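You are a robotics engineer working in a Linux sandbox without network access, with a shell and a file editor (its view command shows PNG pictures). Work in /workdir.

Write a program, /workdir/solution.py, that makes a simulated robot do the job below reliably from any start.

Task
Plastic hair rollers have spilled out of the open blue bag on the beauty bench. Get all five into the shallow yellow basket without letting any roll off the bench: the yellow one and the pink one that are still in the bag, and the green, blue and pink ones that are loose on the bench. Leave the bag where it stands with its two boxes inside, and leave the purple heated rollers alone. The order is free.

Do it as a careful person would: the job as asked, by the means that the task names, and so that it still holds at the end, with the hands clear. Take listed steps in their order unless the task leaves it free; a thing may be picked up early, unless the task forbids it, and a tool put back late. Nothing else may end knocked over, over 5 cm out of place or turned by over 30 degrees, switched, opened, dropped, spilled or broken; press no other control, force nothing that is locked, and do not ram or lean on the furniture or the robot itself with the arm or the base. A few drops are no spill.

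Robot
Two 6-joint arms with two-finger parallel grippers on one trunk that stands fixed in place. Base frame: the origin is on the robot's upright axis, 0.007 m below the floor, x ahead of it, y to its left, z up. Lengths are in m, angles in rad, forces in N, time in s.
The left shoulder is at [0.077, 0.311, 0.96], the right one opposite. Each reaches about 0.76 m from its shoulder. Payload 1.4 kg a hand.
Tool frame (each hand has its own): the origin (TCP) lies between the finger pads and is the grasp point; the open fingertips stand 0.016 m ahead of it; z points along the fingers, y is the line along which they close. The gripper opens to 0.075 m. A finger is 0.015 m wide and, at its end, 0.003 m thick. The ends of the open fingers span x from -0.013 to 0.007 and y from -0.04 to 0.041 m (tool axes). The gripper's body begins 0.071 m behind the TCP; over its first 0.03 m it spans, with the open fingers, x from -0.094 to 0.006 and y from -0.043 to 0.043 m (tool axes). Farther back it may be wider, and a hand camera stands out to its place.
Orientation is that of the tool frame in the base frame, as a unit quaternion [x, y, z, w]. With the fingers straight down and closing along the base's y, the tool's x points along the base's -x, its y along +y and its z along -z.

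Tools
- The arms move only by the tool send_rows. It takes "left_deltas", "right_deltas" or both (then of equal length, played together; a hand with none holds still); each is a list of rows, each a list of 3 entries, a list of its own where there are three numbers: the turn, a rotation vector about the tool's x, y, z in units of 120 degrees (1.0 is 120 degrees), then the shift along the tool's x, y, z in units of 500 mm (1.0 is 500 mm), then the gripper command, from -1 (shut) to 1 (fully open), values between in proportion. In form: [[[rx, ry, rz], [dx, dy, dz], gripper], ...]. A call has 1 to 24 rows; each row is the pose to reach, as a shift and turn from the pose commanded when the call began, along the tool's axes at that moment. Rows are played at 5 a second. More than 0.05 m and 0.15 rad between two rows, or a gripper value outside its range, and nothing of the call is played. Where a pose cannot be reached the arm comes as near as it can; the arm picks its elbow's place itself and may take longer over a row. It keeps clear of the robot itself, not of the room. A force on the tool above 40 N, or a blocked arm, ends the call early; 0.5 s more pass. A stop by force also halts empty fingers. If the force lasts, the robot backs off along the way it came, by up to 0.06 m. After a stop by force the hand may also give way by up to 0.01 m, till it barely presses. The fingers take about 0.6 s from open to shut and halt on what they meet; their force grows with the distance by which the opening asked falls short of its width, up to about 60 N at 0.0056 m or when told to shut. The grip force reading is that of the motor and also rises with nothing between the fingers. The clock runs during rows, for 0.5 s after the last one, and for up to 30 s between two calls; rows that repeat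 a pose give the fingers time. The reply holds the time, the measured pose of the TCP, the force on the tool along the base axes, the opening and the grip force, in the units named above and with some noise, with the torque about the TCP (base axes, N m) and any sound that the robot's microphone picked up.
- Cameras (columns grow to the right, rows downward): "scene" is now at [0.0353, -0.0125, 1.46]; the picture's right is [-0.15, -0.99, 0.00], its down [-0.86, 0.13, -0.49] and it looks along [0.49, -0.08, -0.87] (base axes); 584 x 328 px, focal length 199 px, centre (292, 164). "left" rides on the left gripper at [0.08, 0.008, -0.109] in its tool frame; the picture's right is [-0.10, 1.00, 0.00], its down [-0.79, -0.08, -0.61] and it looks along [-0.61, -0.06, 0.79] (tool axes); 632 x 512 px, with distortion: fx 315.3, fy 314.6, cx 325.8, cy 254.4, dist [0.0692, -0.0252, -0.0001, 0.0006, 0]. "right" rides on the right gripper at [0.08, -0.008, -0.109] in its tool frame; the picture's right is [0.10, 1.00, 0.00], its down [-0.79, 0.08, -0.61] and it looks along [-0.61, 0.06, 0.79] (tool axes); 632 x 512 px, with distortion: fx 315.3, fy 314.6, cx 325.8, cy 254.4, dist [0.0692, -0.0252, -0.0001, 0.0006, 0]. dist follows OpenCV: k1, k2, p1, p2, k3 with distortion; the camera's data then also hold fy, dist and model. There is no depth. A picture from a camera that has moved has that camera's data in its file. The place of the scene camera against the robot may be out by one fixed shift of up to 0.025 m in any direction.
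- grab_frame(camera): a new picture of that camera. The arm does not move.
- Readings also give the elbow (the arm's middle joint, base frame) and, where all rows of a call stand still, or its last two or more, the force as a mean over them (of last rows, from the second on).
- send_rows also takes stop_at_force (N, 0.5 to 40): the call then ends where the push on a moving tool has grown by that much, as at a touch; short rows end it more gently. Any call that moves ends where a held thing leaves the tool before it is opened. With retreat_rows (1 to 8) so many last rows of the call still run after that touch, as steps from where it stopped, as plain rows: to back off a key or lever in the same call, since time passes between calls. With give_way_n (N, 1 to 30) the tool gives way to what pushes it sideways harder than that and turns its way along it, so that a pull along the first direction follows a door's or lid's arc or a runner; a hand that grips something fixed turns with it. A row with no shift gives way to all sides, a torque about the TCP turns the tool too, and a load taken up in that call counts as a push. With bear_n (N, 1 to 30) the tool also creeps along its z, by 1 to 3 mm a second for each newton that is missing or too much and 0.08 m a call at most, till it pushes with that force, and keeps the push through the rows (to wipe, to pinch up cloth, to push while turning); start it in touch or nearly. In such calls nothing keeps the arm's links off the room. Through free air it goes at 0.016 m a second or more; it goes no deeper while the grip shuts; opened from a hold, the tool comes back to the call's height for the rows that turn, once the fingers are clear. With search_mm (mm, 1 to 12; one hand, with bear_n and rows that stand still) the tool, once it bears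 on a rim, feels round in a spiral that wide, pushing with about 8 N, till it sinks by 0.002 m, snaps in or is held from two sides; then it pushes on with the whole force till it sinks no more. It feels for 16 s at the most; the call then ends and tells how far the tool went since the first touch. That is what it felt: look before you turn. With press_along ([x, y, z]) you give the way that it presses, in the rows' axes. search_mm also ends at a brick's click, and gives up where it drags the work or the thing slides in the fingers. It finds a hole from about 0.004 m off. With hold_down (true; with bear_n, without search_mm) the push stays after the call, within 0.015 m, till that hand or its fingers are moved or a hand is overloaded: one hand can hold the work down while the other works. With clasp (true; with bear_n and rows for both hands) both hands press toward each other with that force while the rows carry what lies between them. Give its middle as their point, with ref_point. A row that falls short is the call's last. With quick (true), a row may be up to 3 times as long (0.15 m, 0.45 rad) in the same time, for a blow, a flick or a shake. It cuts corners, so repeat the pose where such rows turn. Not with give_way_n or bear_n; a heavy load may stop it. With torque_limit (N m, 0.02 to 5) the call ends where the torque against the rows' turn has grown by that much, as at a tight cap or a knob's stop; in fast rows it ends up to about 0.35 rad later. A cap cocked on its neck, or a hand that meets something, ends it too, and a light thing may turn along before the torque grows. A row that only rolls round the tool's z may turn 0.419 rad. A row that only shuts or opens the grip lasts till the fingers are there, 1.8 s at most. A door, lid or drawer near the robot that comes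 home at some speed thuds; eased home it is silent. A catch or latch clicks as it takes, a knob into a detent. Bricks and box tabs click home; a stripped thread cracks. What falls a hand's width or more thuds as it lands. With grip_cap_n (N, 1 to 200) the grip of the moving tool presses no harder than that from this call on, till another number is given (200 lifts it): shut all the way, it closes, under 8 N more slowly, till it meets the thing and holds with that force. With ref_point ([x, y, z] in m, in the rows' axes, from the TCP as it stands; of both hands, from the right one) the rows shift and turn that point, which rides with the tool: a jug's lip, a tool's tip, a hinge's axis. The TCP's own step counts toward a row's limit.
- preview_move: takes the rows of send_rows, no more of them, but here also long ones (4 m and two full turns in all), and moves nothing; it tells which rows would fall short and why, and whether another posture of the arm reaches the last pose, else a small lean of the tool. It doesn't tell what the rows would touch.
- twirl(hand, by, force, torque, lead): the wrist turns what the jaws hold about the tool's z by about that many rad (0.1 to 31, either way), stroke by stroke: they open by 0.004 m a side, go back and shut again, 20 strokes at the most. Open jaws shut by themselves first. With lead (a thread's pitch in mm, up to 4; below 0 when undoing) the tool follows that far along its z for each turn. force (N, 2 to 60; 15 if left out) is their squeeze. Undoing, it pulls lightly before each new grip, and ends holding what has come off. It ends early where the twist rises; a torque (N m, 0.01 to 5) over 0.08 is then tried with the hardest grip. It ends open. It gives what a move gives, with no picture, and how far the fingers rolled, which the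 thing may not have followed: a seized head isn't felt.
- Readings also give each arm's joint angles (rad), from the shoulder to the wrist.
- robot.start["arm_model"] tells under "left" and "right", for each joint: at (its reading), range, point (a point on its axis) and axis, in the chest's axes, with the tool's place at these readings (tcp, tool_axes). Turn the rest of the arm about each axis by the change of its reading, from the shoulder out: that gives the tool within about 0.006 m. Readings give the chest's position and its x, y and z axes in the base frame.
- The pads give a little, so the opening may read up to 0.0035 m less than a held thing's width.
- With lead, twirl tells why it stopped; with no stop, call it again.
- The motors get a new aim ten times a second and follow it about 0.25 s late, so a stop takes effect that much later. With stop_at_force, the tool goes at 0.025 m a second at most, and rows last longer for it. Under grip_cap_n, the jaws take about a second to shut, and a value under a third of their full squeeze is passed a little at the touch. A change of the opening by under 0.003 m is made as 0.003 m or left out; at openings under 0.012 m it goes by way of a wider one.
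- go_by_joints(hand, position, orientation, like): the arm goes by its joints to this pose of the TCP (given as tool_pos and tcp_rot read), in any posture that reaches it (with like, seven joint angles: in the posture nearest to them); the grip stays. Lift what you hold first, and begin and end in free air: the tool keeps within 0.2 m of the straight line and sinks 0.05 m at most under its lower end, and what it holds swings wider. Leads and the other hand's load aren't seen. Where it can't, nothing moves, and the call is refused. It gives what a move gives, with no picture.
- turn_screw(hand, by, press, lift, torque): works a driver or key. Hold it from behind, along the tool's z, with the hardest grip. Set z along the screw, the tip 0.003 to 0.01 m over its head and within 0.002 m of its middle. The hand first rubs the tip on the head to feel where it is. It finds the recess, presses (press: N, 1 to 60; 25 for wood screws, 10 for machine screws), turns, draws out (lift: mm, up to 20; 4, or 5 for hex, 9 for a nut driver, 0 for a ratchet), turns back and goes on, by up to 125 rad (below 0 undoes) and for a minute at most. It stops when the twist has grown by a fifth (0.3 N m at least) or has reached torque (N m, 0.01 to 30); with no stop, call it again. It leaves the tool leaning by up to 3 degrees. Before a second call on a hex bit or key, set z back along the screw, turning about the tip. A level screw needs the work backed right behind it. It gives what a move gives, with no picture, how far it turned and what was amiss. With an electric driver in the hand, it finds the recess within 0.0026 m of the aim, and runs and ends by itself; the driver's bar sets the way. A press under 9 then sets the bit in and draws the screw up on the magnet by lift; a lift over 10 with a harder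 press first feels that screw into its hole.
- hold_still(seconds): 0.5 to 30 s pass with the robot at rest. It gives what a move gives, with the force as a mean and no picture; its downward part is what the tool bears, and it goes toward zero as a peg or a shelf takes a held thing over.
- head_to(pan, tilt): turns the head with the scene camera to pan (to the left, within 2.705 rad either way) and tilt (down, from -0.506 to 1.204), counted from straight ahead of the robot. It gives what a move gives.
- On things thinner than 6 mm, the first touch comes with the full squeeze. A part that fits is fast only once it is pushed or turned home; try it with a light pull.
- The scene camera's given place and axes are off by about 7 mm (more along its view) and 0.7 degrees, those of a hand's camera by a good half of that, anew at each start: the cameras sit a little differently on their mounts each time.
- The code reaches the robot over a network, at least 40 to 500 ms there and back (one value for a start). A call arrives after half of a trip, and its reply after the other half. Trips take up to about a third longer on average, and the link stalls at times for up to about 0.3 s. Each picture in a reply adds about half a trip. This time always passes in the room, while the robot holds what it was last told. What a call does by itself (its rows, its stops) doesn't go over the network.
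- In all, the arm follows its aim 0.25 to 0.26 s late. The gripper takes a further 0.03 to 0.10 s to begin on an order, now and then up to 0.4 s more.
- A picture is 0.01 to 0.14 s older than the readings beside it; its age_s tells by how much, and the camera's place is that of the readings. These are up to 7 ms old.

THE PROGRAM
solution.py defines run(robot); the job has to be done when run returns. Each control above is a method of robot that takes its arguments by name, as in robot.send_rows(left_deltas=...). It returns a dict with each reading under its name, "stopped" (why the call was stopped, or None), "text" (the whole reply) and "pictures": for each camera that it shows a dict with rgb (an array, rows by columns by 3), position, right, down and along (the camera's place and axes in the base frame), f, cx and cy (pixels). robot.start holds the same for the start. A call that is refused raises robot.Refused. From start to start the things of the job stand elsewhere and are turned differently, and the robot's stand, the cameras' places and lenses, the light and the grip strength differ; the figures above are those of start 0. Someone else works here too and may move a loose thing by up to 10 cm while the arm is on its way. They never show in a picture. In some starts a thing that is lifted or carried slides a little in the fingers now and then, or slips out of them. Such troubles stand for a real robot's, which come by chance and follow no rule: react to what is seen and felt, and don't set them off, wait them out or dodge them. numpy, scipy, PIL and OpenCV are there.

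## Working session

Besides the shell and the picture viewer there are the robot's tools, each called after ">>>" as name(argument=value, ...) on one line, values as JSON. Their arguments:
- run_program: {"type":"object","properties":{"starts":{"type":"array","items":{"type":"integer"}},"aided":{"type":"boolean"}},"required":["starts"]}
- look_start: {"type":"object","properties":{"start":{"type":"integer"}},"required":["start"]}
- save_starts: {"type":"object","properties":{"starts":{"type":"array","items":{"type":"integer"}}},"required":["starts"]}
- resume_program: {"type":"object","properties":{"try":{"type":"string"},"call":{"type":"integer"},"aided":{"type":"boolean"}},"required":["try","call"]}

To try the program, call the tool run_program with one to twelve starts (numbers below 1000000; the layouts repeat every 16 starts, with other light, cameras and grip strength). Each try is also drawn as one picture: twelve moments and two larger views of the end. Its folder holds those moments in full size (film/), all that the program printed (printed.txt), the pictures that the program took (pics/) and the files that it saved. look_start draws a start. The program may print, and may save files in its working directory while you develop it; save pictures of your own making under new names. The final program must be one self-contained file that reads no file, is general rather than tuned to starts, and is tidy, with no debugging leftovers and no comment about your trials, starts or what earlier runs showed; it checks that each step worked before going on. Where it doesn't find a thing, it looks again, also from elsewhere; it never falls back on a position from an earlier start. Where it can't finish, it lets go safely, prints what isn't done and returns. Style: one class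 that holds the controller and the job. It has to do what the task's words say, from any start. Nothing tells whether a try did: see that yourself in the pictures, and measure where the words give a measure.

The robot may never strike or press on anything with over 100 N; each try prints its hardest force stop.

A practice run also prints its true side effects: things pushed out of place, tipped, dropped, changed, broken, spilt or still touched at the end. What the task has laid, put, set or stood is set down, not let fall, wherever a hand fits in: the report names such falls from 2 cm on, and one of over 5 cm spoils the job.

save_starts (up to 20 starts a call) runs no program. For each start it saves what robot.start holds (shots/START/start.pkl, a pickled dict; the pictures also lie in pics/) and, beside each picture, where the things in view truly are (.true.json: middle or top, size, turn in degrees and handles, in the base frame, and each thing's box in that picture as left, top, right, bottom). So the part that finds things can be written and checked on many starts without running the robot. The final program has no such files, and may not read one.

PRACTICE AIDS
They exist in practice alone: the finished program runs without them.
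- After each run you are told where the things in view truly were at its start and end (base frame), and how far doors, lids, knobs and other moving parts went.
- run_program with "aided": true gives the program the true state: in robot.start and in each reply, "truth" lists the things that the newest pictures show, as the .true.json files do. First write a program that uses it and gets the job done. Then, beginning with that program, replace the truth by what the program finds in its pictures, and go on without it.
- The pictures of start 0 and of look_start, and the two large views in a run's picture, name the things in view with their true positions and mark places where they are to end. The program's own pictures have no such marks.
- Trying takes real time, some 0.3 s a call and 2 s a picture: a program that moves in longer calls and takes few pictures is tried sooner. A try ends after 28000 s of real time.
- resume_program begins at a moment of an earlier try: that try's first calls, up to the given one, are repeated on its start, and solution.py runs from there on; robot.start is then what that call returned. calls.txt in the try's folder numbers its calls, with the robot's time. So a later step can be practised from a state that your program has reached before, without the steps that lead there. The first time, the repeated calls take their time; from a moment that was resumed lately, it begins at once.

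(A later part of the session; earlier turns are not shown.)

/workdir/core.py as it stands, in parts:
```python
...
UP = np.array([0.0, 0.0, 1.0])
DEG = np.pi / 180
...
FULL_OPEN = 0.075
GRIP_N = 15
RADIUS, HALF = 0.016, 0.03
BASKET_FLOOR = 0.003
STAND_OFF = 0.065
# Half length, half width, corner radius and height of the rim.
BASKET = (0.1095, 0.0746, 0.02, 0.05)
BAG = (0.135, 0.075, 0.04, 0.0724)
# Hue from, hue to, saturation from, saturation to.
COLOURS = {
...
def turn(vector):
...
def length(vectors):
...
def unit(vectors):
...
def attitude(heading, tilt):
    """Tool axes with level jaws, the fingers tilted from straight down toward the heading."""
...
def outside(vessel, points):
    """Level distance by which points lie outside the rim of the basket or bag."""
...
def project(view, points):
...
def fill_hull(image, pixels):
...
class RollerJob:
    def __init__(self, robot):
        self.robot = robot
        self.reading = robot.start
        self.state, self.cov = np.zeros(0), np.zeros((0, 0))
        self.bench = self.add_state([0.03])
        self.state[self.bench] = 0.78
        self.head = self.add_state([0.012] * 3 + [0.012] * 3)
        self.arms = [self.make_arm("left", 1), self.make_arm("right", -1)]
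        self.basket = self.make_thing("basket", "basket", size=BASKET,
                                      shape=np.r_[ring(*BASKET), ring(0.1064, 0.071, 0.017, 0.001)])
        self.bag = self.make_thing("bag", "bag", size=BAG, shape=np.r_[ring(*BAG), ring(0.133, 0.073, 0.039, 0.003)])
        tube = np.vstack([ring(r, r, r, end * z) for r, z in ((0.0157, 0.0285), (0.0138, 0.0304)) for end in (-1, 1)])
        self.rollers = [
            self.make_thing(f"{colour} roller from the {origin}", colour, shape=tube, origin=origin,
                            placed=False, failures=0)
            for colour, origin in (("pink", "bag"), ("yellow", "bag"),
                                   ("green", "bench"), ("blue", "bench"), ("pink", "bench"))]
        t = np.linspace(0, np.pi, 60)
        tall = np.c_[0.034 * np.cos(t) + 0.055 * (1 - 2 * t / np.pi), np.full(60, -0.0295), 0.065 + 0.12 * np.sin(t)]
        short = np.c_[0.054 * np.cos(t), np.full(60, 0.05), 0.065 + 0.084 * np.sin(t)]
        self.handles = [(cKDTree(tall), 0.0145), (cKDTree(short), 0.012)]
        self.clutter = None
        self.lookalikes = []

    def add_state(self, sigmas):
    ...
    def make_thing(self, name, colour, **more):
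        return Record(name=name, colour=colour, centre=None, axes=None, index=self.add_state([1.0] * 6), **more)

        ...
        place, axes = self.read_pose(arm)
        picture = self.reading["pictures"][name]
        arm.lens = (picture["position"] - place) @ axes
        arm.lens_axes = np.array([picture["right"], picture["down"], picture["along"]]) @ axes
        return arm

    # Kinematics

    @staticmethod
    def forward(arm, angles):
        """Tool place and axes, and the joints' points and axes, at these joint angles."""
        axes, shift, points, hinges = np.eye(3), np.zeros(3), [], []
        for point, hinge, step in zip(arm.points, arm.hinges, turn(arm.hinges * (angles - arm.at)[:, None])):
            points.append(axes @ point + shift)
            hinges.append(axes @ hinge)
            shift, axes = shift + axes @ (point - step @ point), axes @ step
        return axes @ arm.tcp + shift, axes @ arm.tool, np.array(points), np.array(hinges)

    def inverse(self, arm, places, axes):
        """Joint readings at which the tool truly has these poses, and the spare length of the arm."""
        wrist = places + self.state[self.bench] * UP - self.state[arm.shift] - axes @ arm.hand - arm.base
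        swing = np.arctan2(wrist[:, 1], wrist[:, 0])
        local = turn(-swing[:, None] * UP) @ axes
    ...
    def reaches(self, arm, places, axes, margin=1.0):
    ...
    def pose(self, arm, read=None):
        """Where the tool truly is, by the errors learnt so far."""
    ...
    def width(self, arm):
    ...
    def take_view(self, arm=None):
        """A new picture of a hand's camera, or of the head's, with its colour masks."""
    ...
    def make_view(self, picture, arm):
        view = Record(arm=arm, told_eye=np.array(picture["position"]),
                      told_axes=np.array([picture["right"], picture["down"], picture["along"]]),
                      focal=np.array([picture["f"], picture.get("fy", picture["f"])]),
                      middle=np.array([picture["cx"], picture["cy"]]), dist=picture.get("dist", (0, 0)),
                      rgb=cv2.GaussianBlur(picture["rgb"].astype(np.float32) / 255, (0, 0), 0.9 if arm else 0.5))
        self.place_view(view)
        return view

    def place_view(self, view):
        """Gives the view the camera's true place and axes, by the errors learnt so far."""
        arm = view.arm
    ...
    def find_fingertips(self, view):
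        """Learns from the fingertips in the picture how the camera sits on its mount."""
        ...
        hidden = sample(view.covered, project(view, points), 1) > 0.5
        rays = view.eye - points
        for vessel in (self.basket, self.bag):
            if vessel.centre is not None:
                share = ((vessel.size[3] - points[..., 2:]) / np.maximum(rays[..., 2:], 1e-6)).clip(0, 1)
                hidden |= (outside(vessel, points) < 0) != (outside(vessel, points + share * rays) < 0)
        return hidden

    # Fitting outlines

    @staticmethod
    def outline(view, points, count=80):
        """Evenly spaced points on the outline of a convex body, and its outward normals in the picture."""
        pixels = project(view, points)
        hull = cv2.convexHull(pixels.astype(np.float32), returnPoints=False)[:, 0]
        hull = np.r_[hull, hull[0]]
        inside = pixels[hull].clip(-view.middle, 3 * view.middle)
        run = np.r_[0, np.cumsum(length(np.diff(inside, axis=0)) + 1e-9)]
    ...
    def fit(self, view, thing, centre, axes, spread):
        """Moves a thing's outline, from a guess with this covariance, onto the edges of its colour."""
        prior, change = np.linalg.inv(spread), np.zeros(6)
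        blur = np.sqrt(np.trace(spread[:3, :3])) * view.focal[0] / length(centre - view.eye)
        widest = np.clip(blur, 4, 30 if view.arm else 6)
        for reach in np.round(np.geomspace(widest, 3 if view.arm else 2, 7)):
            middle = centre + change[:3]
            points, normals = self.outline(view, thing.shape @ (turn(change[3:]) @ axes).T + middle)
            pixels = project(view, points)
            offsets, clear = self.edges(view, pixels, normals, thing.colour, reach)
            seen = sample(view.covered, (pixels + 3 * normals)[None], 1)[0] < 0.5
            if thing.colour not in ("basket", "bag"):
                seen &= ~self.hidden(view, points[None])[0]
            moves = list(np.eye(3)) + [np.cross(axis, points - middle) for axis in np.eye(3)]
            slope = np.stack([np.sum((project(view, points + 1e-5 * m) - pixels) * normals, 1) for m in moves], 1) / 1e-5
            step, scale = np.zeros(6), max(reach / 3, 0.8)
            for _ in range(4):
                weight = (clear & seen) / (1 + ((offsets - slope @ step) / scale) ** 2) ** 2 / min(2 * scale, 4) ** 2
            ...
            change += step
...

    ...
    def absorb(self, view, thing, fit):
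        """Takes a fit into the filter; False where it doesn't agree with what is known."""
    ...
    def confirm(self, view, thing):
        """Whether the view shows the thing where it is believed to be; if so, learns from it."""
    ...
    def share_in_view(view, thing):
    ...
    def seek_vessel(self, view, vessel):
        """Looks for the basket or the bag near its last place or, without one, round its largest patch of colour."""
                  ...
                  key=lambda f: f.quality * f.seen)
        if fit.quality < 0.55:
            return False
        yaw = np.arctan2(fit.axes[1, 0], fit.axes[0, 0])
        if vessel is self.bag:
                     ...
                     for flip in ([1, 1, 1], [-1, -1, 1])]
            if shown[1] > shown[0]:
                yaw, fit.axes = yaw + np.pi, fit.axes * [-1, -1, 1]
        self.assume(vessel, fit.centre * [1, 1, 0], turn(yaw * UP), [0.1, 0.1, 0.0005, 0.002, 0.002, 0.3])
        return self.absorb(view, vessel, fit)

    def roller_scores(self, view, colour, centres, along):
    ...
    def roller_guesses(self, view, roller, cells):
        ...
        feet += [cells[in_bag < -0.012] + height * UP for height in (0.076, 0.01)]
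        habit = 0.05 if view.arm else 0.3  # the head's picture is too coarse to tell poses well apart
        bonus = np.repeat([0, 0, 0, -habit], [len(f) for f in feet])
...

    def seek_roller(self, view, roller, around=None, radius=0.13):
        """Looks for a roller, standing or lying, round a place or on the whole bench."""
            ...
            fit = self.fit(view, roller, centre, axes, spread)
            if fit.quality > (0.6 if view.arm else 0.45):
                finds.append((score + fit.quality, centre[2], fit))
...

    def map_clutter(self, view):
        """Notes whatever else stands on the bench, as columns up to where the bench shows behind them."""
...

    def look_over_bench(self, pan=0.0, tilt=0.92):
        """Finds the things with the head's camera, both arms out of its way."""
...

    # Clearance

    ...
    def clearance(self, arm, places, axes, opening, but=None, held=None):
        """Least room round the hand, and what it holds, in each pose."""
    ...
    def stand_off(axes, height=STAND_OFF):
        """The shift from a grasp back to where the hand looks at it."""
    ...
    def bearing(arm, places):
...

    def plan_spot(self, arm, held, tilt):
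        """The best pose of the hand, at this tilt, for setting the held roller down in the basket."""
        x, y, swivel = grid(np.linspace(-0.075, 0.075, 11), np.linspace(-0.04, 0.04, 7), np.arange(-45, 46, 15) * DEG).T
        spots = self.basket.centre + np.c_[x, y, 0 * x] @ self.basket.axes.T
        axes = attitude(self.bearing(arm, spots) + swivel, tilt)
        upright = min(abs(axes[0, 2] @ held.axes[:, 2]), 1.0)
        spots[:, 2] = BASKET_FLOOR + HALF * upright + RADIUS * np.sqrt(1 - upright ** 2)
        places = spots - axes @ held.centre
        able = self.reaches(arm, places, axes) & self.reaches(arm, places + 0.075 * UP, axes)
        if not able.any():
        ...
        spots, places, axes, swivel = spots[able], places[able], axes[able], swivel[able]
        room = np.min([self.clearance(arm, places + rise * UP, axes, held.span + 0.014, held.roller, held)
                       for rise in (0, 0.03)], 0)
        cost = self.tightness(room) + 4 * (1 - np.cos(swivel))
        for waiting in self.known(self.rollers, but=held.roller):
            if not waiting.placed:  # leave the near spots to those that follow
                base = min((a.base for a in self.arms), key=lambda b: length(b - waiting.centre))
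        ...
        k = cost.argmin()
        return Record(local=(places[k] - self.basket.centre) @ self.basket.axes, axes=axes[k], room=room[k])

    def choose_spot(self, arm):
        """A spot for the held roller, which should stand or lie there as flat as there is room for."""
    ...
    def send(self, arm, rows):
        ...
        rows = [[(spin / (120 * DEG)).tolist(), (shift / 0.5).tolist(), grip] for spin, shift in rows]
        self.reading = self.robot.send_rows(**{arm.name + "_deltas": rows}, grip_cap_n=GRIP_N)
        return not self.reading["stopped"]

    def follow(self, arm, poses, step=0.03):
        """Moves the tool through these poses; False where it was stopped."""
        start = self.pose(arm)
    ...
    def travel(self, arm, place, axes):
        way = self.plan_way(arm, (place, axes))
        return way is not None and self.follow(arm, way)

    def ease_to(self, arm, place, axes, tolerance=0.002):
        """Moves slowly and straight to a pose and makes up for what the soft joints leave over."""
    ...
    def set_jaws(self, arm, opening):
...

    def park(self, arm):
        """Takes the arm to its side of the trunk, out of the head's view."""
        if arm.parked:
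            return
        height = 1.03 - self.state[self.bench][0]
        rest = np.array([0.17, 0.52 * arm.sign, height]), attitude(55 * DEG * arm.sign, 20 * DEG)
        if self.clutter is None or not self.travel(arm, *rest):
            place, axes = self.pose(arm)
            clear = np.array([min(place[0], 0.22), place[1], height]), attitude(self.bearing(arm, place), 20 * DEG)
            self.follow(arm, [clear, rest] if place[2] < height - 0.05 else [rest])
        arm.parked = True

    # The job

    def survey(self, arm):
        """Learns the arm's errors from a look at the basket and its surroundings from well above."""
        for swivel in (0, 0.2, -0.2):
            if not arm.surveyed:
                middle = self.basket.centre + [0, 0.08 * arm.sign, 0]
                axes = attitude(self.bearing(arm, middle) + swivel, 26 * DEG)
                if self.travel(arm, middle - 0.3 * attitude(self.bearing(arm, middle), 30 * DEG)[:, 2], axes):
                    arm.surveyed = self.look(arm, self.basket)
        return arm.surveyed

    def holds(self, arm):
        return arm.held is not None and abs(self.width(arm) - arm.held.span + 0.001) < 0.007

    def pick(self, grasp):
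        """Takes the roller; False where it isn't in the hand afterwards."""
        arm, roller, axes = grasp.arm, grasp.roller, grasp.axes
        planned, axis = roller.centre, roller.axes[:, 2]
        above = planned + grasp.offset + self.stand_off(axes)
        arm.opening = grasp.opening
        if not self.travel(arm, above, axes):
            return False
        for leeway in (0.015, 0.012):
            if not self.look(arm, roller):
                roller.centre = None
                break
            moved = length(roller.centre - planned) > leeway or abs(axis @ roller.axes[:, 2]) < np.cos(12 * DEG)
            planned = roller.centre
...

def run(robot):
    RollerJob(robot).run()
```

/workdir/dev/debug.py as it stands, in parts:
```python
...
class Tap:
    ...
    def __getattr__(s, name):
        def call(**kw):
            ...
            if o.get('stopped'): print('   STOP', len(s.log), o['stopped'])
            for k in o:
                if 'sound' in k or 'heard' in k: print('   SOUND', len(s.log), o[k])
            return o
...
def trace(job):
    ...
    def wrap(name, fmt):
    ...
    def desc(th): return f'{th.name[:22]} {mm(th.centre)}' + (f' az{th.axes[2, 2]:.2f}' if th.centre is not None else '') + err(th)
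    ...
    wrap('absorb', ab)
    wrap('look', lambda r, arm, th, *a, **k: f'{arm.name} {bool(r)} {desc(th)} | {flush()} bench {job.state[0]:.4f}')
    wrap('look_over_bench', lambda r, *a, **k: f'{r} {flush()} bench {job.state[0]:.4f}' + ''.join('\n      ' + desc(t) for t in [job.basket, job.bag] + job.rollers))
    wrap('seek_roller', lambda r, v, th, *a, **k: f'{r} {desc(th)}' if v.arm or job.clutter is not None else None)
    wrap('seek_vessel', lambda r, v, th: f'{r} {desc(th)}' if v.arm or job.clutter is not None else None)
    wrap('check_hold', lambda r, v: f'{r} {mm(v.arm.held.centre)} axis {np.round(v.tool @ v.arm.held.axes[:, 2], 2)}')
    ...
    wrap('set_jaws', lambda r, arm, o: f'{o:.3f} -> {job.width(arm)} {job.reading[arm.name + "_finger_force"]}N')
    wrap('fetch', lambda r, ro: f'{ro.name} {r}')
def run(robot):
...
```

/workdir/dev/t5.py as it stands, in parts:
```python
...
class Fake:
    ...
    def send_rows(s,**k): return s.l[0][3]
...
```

View /workdir/dev/a.png

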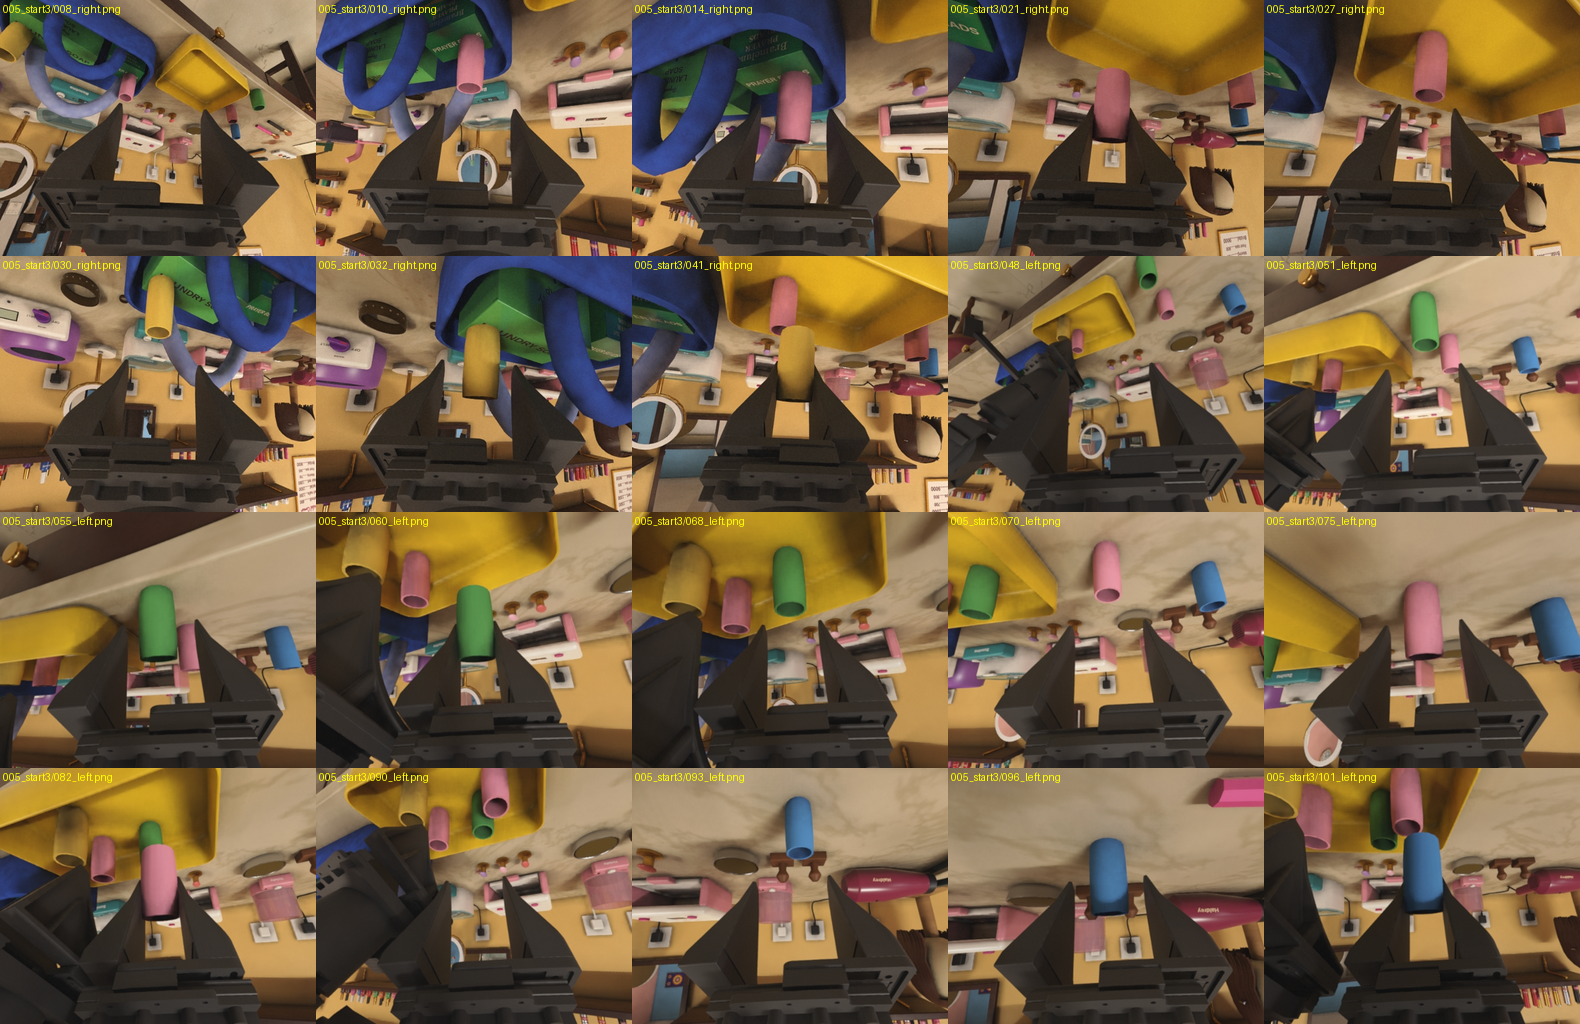

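```bash
cd /workdir && python3 - <<'E'
s=open('core.py').read()
def rep(a,b,cnt=1):
    global s
    assert s.count(a)>=1,a
    s=s.replace(a,b)
def between(a,b,new):
    global s
    i=s.index(a); j=s.index(b,i); s=s[:i]+new+s[j:]

rep('''shape=tube, origin=origin,
                            placed=False, failures=0)''','''shape=tube, origin=origin,
                            fell=False, attempts=0, lookalikes=[])''')
rep('''        self.lookalikes = []
''','')
rep('self.lookalikes','roller.lookalikes')
rep('''return Record(name=name, colour=colour, centre=None, axes=None, index=self.add_state([1.0] * 6), **more)''',
'''return Record(name=name, colour=colour, centre=None, axes=None, last=None, seen=False,
                      index=self.add_state([1.0] * 6), **more)''')
rep('''    # Fitting outlines
''','''    def behind_rollers(self, view, points, but):
        toward_eye, behind = unit(view.eye - points), np.zeros(len(points), bool)
        for roller in self.known(self.rollers, but):
            balls = (roller.centre + np.outer([-0.018, 0, 0.018], roller.axes[:, 2]))[:, None] - points
            behind |= np.any((np.sum(balls * toward_eye, -1) > 0) & (length(np.cross(balls, toward_eye)) < 0.018), 0)
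        return behind

    def coloured_share(self, view, thing):
        """How much of the place where the thing is believed to be shows its colour."""
        if self.share_in_view(view, thing) == 0:
            return 0.0
        area = fill_hull(np.zeros_like(view.covered), project(view, thing.shape @ thing.axes.T + thing.centre))
        area *= 1 - view.covered
        return np.vdot(area, view.masks[thing.colour]) / max(area.sum(), 1)

    # Fitting outlines
''')
rep('''            if thing.colour not in ("basket", "bag"):
''','''            seen &= ~self.behind_rollers(view, points, but=thing)
            if thing.colour not in ("basket", "bag"):
''')
rep('''        self.place_view(view)
        return True

    def assume''','''        self.place_view(view)
        thing.seen = True
        return True

    def assume''')
rep('''    @staticmethod
    def known(''','''    @staticmethod
    def forget(thing):
        if thing.centre is not None:
            thing.last, thing.centre = thing.centre, None

    @staticmethod
    def known(''')
rep('''        if fit.quality < 0.55:
            return False
        yaw''','''        if fit.quality < 0.55 or fit.seen < 0.6:
            return False
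        yaw''')
rep('''            if shown[1] > shown[0]:
                yaw, fit.axes = yaw + np.pi, fit.axes * [-1, -1, 1]
        self.assume(vessel, fit.centre * [1, 1, 0], turn(yaw * UP), [0.1, 0.1, 0.0005, 0.002, 0.002, 0.3])
        return self.absorb(view, vessel, fit)
''','''            reverse = shown[1] > shown[0]
        else:
            reverse = vessel.centre is not None and fit.axes[:, 0] @ vessel.axes[:, 0] < 0
        if reverse:
            yaw, fit.axes = yaw + np.pi, fit.axes * [-1, -1, 1]
        contents = [(roller, (roller.centre - vessel.centre) @ vessel.axes, vessel.axes.T @ roller.axes)
                    for roller in self.known(self.rollers) if outside(vessel, roller.centre) < 0]
        self.assume(vessel, fit.centre * [1, 1, 0], turn(yaw * UP), [0.1, 0.1, 0.0005, 0.002, 0.002, 0.3])
        found = self.absorb(view, vessel, fit)
        for roller, centre, axes in contents:
            self.assume(roller, vessel.centre + vessel.axes @ centre, vessel.axes @ axes, [0.008] * 3 + [0.05] * 3)
        return found
''')
rep('habit = 0.05 if view.arm else 0.3','habit = 0.05 if view.arm or roller.fell else 0.3')
rep('def seek_roller(self, view, roller, around=None, radius=0.13):','def seek_roller(self, view, roller, around=None, radius=0.14, evidence=0.3):')
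rep('''if fit.quality > (0.6 if view.arm else 0.45):''','''if fit.quality > 0.6 and fit.quality * fit.seen > evidence:''')
between('    def look_over_bench','    # Clearance','''    def look_over_bench(self, pan, tilt):
        """Finds the things with the head's camera, both arms out of its way."""
        for arm in reversed(self.arms):
            self.park(arm)
        turned = length(np.subtract(self.reading["head pan, tilt"], (pan, tilt)))
        if turned > 0.02:
            self.reading = self.robot.head_to(pan=pan, tilt=tilt)
            self.cov[self.head, self.head] += (0.015 * turned) ** 2
        view = self.take_view()
        for vessel in (self.basket, self.bag):
            if not (self.confirm(view, vessel) or self.seek_vessel(view, vessel) or vessel.seen):
                return False
        for roller in [r for r in self.rollers if not self.confirm(view, r)]:
            if self.in_basket(roller):
                continue
            self.forget(roller)
            near = self.bag.centre if roller.last is None and roller.origin == "bag" else roller.last
            if near is None or not self.seek_roller(view, roller, near, 0.16):
                self.seek_roller(view, roller, evidence=0.3 if near is None else 0.6)
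        self.map_clutter(view)
        return True

    def look(self, arm, target):
        """Updates all that a hand's camera shows; target.seen then tells whether the target was among it."""
        view = self.take_view(arm)
        if arm.held:
            self.check_hold(view)
        target.seen = False
        things = [target] + self.known([self.basket, self.bag] + self.rollers, but=target)
        missed = [thing for thing in things if not self.confirm(view, thing)]
        for thing in missed:
            if self.confirm(view, thing):
                continue
            if thing is self.basket or thing is self.bag:
                if thing is target or self.share_in_view(view, thing) > 0.9:
                    self.seek_vessel(view, thing)
            else:
                self.seek_roller(view, thing, thing.centre, evidence=0.4 if thing is target else 0.7)
        return view

    def check_hold(self, view):
        """Measures how the roller sits in the fingers, and masks it out of the view."""
        held = view.arm.held
        unmoved, slid = (self.fit(view, held.roller, view.tcp + view.tool @ held.centre, view.tool @ held.axes,
                                  np.kron(np.eye(2), view.tool) @ np.diag(sigmas) ** 2 @ np.kron(np.eye(2), view.tool.T))
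                         for sigmas in ([0.002] * 3 + [0.04] * 3, [0.012, 0.002, 0.012, 0.08, 0.4, 0.08]))
        fit = slid if slid.quality > unmoved.quality + 0.08 else unmoved
        if fit.quality > 0.6:
            held.centre, held.axes = (fit.centre - view.tcp) @ view.tool, view.tool.T @ fit.axes
        points = (1.15 * held.roller.shape @ held.axes.T + held.centre) @ view.tool.T + view.tcp
        fill_hull(view.covered, project(view, points))

''')
rep('if not waiting.placed:','if not self.in_basket(waiting):')
rep('''        self.reading = self.robot.send_rows(**{arm.name + "_deltas": rows}, grip_cap_n=GRIP_N)
        return''','''        try:
            self.reading = self.robot.send_rows(**{arm.name + "_deltas": rows}, grip_cap_n=GRIP_N)
        except self.robot.Refused:
            return False
        return''')
rep('''        return way is not None and self.follow(arm, way)
''','''        return way is not None and self.follow(arm, way) and length(self.pose(arm)[0] - place) < 0.035
''')
rep('''        room = np.min([self.clearance(arm, places + rise * UP, axes, held.span + 0.014, held.roller, held)
                       for rise in (0, 0.03)], 0)
''','''        room = self.room_to_set_down(arm, held, places, axes)
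''')
rep('''    def plan_spot(''','''    def room_to_set_down(self, arm, held, places, axes):
        return np.min([self.clearance(arm, places + rise * UP, axes, held.span + 0.016, held.roller, held)
                       for rise in (0, 0.03)], 0)

    @staticmethod
    def resting_place(held, foot, axes):
        """Where the hand, with these axes, has to be for the held roller to rest on the given point."""
        upright = np.abs(axes[..., 2, :] @ held.axes[:, 2]).clip(0, 1)[..., None]
        return foot + UP * (HALF * upright + RADIUS * np.sqrt(1 - upright ** 2)) - axes @ held.centre

    def plan_spot(''')
rep('''        spots = self.basket.centre + np.c_[x, y, 0 * x] @ self.basket.axes.T
''','''        spots = self.basket.centre + np.c_[x, y, np.full(len(x), BASKET_FLOOR)] @ self.basket.axes.T
''')
between('        upright = min(abs(axes[0, 2] @ held','        able = self.reaches(arm, places, axes) &','''        places = self.resting_place(held, spots, axes)
''')
rep('local=(places[k] - self.basket.centre)','local=(spots[k] - self.basket.centre)')
rep('places + 0.075 * UP','places + HOVER * UP')
rep('STAND_OFF = 0.065\n','STAND_OFF = 0.065\nHOVER = 0.075\nATTEMPTS = 8\nHEAD_POSES = [(0.0, 0.92), (0.25, 0.85), (-0.25, 1.0)]\n')
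between('    def park(','def run(robot):','''    def park(self, arm):
        """Takes the arm to its side of the trunk, out of the head's view and the other arm's way."""
        if arm.parked:
            return
        height = 1.03 - self.state[self.bench][0]
        rest = np.array([0.17, 0.52 * arm.sign, height]), attitude(55 * DEG * arm.sign, 20 * DEG)
        if self.clutter is None or not self.travel(arm, *rest):
            place, axes = self.pose(arm)
            way = [] if self.clutter is None else [(place + self.stand_off(axes), axes)]
            if place[2] < height - 0.05:
                way.append((np.array([min(place[0], 0.22), place[1], height]),
                            attitude(self.bearing(arm, place), 20 * DEG)))
            self.follow(arm, way + [rest])
        arm.parked = True

    def make_room_for(self, arm):
        for other in self.arms:
            if other is not arm:
                self.park(other)

    # The job

    def in_basket(self, roller):
        return roller.centre is not None and outside(self.basket, roller.centre) < -0.008

    def holds(self, arm):
        return arm.held is not None and self.width(arm) > 0.012

    def inspect(self, arm, target, spot, swivel, tilt):
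        """Looks for the target at a spot of the bench from well above it."""
        self.make_room_for(arm)
        heading = self.bearing(arm, spot) + swivel
        axes, ray = attitude(heading, tilt), attitude(heading, tilt + 15 * DEG)[:, 2]
        if not self.travel(arm, spot * [1, 1, 0] + 0.33 * ray / ray[2] - axes @ arm.lens, axes):
            return False
        self.look(arm, target)
        return target.seen

    def survey(self, arm):
        """Learns the arm's errors and the basket's place from a look at the basket and its surroundings."""
        spot = self.basket.centre + [0, 0.06 * arm.sign, 0]
        found = any(self.inspect(arm, self.basket, spot, swivel, tilt * DEG)
                    for swivel, tilt in ((0, 26), (0.25, 16), (-0.25, 30)))
        arm.surveyed |= found
        return found

    def search(self, roller):
        """Looks for a roller with the hands' cameras: at its last place, in the basket and the bag, and beside them."""
        last = roller.last if roller.centre is None else roller.centre
        spots = [last, self.basket.centre, self.bag.centre,
                 self.basket.centre + [0, 0.27, 0], self.bag.centre - [0, 0.25, 0]]
        for spot in [spot for spot in spots if spot is not None]:
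            for arm in sorted(self.arms, key=lambda a: length(a.base - spot)):
                if arm.sign * spot[1] > -0.15 and (arm.surveyed or self.survey(arm)):
                    if any(self.inspect(arm, roller, spot, 0, tilt * DEG) for tilt in (4, 24)):
                        return True
        return False

    def pick(self, grasp):
        """Takes the roller; False where it has moved meanwhile or isn't in the hand afterwards."""
        arm, roller, axes = grasp.arm, grasp.roller, grasp.axes
        planned, axis = roller.centre, roller.axes[:, 2]
        above = planned + grasp.offset + self.stand_off(axes)

        def unmoved():
            return length(roller.centre - planned) < 0.012 and abs(axis @ roller.axes[:, 2]) > np.cos(12 * DEG)

        arm.opening = grasp.opening
        if not self.travel(arm, above, axes):
            return False
        self.look(arm, roller)
        if not roller.seen:
            roller.lookalikes.append(roller.centre)
            self.forget(roller)
            return False
        if not unmoved():
            return False
        if self.ease_to(arm, roller.centre + grasp.offset, axes, 0.005):
            view = self.look(arm, roller)
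            there = roller.seen or self.coloured_share(view, roller) > 0.6
            if there and unmoved() and self.ease_to(arm, roller.centre + grasp.offset, axes):
                if self.grip(arm, roller, grasp.span):
                    return True
                self.set_jaws(arm, grasp.opening)
        self.follow(arm, [(above, axes)], 0.015)
        return False

    def grip(self, arm, roller, span):
        """Shuts the jaws on the roller; False where they don't halt at its width."""
        self.set_jaws(arm, 0)
        if abs(self.width(arm) - span) > 0.008:
            return False
        place, axes = self.pose(arm)
        lowest = np.min(roller.shape @ roller.axes[2])
        arm.held = Record(roller=roller, centre=(roller.centre - place) @ axes * [1, 0, 1], axes=axes.T @ roller.axes,
                          span=span, taken_from=(roller.centre + lowest * UP, axes))
        self.forget(roller)
        return True

    def deliver(self, arm):
        """Carries the held roller to a free spot in the basket and sets it down there."""
        surveyed = False
        for _ in range(5):
            spot = self.choose_spot(arm) if self.holds(arm) else None
            if spot is None:
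                return False
            held, axis = arm.held, arm.held.axes[:, 2]
            planned = self.resting_place(held, self.basket.centre + self.basket.axes @ spot.local, spot.axes)
            if not (self.travel(arm, planned + HOVER * UP, spot.axes) and self.holds(arm)):
                continue
            view = self.look(arm, self.basket)
            if not (self.basket.seen or surveyed and self.coloured_share(view, self.basket) > 0.4):
                surveyed = self.survey(arm)
                continue
            foot = self.basket.centre + self.basket.axes @ spot.local
            place = self.resting_place(held, foot, spot.axes)
            room = self.room_to_set_down(arm, held, place[None], spot.axes[None])[0]
            as_planned = length(place - planned) < 0.015 and abs(axis @ held.axes[:, 2]) > np.cos(10 * DEG)
            if as_planned and room > min(spot.room - 0.003, 0.006) and self.set_down(arm, foot, spot.axes):
                return True
        return False

    def set_down(self, arm, foot, axes):
        """Lowers the held roller onto a point, lets go only if it got there, and lifts the hand clear."""
        held = arm.held
        place = self.resting_place(held, foot, axes)
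        for roller in self.rollers:
            roller.seen = False
        down = (self.ease_to(arm, place + 0.008 * UP, axes, 0.004) and self.follow(arm, [(place, axes)], 0.004)
                and self.ease_to(arm, place, axes, 0.004))
        if not self.holds(arm):
            return False
        if down:
            place, now = self.pose(arm)
            roomy = self.clearance(arm, place[None], now[None], held.span + 0.028)[0] > 0.008
            self.set_jaws(arm, held.span + (0.028 if roomy else 0.016))
            arm.held = None
            self.assume(held.roller, place + now @ held.centre, now @ held.axes, [0.004, 0.004, 0.003, 0.1, 0.1, 0.2])
        self.follow(arm, [(place + HOVER * UP, axes)], 0.015)
        return down

    def put_back(self, arm):
        """Sets the held roller down where it was taken from."""
        foot, axes = arm.held.taken_from
        above = self.resting_place(arm.held, foot, axes) + self.stand_off(axes)
        return self.travel(arm, above, axes) and self.holds(arm) and self.set_down(arm, foot, axes)

    def look_after_fall(self, arm):
        """Looks for the roller that has slipped out of this hand."""
        roller, arm.held = arm.held.roller, None
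        roller.last, roller.fell = self.pose(arm)[0], True
        arm.opening = FULL_OPEN
        any(self.inspect(arm, roller, roller.last, 0, tilt * DEG) for tilt in (8, 24))

    def fetch(self, roller, grasp):
        """One attempt at bringing a roller into the basket."""
        if not grasp.arm.surveyed:
            roller.attempts += not self.survey(grasp.arm)
            return
        arm = grasp.arm
        roller.attempts += 1
        self.make_room_for(arm)
        if not self.pick(grasp):
            return
        place, axes = self.pose(arm)
        self.follow(arm, [(place + 0.025 * UP, axes)], 0.012)
        for _ in range(3):
            if self.deliver(arm) or self.holds(arm) and self.put_back(arm):
                self.look(arm, roller)
                return
            if not self.holds(arm):
                self.look_after_fall(arm)
                return

    def fetch_all(self):
        """Fetches the rollers whose places are known: those in the bag, then the near ones, cramped ones last."""
        while not any(arm.held for arm in self.arms):
            waiting = [r for r in self.known(self.rollers) if not self.in_basket(r) and r.attempts < ATTEMPTS]
            waiting.sort(key=lambda r: (r.attempts // 3, not r.fell, outside(self.bag, r.centre) > 0,
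                                        r.colour == "yellow", r.centre[0]))
            best = None
            for grasp in filter(None, map(self.choose_grasp, waiting)):
                if best is None or grasp.room > best.room:
                    best = grasp
                if best.room > 0.008:
                    break
            if best is None:
                return
            self.fetch(best.roller, best)
            if best.roller.centre is None:
                return

    def run(self):
        for arm in self.arms:
            self.find_fingertips(self.make_view(self.reading["pictures"][arm.name], arm))
        idle = 0
        while idle < len(HEAD_POSES) and not any(arm.held for arm in self.arms):
            attempts = sum(roller.attempts for roller in self.rollers)
            if self.look_over_bench(*HEAD_POSES[idle]):
                for roller in self.rollers:
                    if roller.centre is None or not roller.seen or idle and not self.in_basket(roller):
                        self.search(roller)
                if all(roller.seen and self.in_basket(roller) for roller in self.rollers):
                    break
                self.fetch_all()
            idle += attempts == sum(roller.attempts for roller in self.rollers)
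        for arm in self.arms:
            self.park(arm)
        missing = [roller.name for roller in self.rollers if not (roller.seen and self.in_basket(roller))]
        print("Not seen in the basket: " + ", ".join(missing) if missing else "All five rollers are in the basket.")


''')
open('core.py','w').write(s)
d=open('dev/debug.py').read()
d=d.replace("{arm.name} {bool(r)} {desc(th)}","{arm.name} {th.seen} {desc(th)}")
d=d.replace("wrap('fetch', lambda r, ro: f'{ro.name} {r}')","""wrap('fetch', lambda r, ro, *a: f'{ro.name} {job.in_basket(ro)}')
    wrap('search', lambda r, ro, *a: f'{ro.name} {r}')
    wrap('put_back', lambda r, *a: f'{r}')
    wrap('look_after_fall', lambda r, *a: f'{r}')""")
d=d.replace("f'{r} {desc(th)}' if v.arm or job.clutter is not None else None)\n    wrap('seek_v","f'{r} {desc(th)}' if r and (v.arm or job.clutter is not None) else None)\n    wrap('seek_v")
d=d.replace("            for k in o:\n","            for l in o['text'].split('\\n'):\n                if 'out of reach' in l or 'sound' in l or 'heard' in l: print('   NOTE', len(s.log), l)\n            for k in o:\n")
open('dev/debug.py','w').write(d)
E
cat core.py dev/debug.py > solution.py && python3 -c "import solution"
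```

```text
(no output)
```

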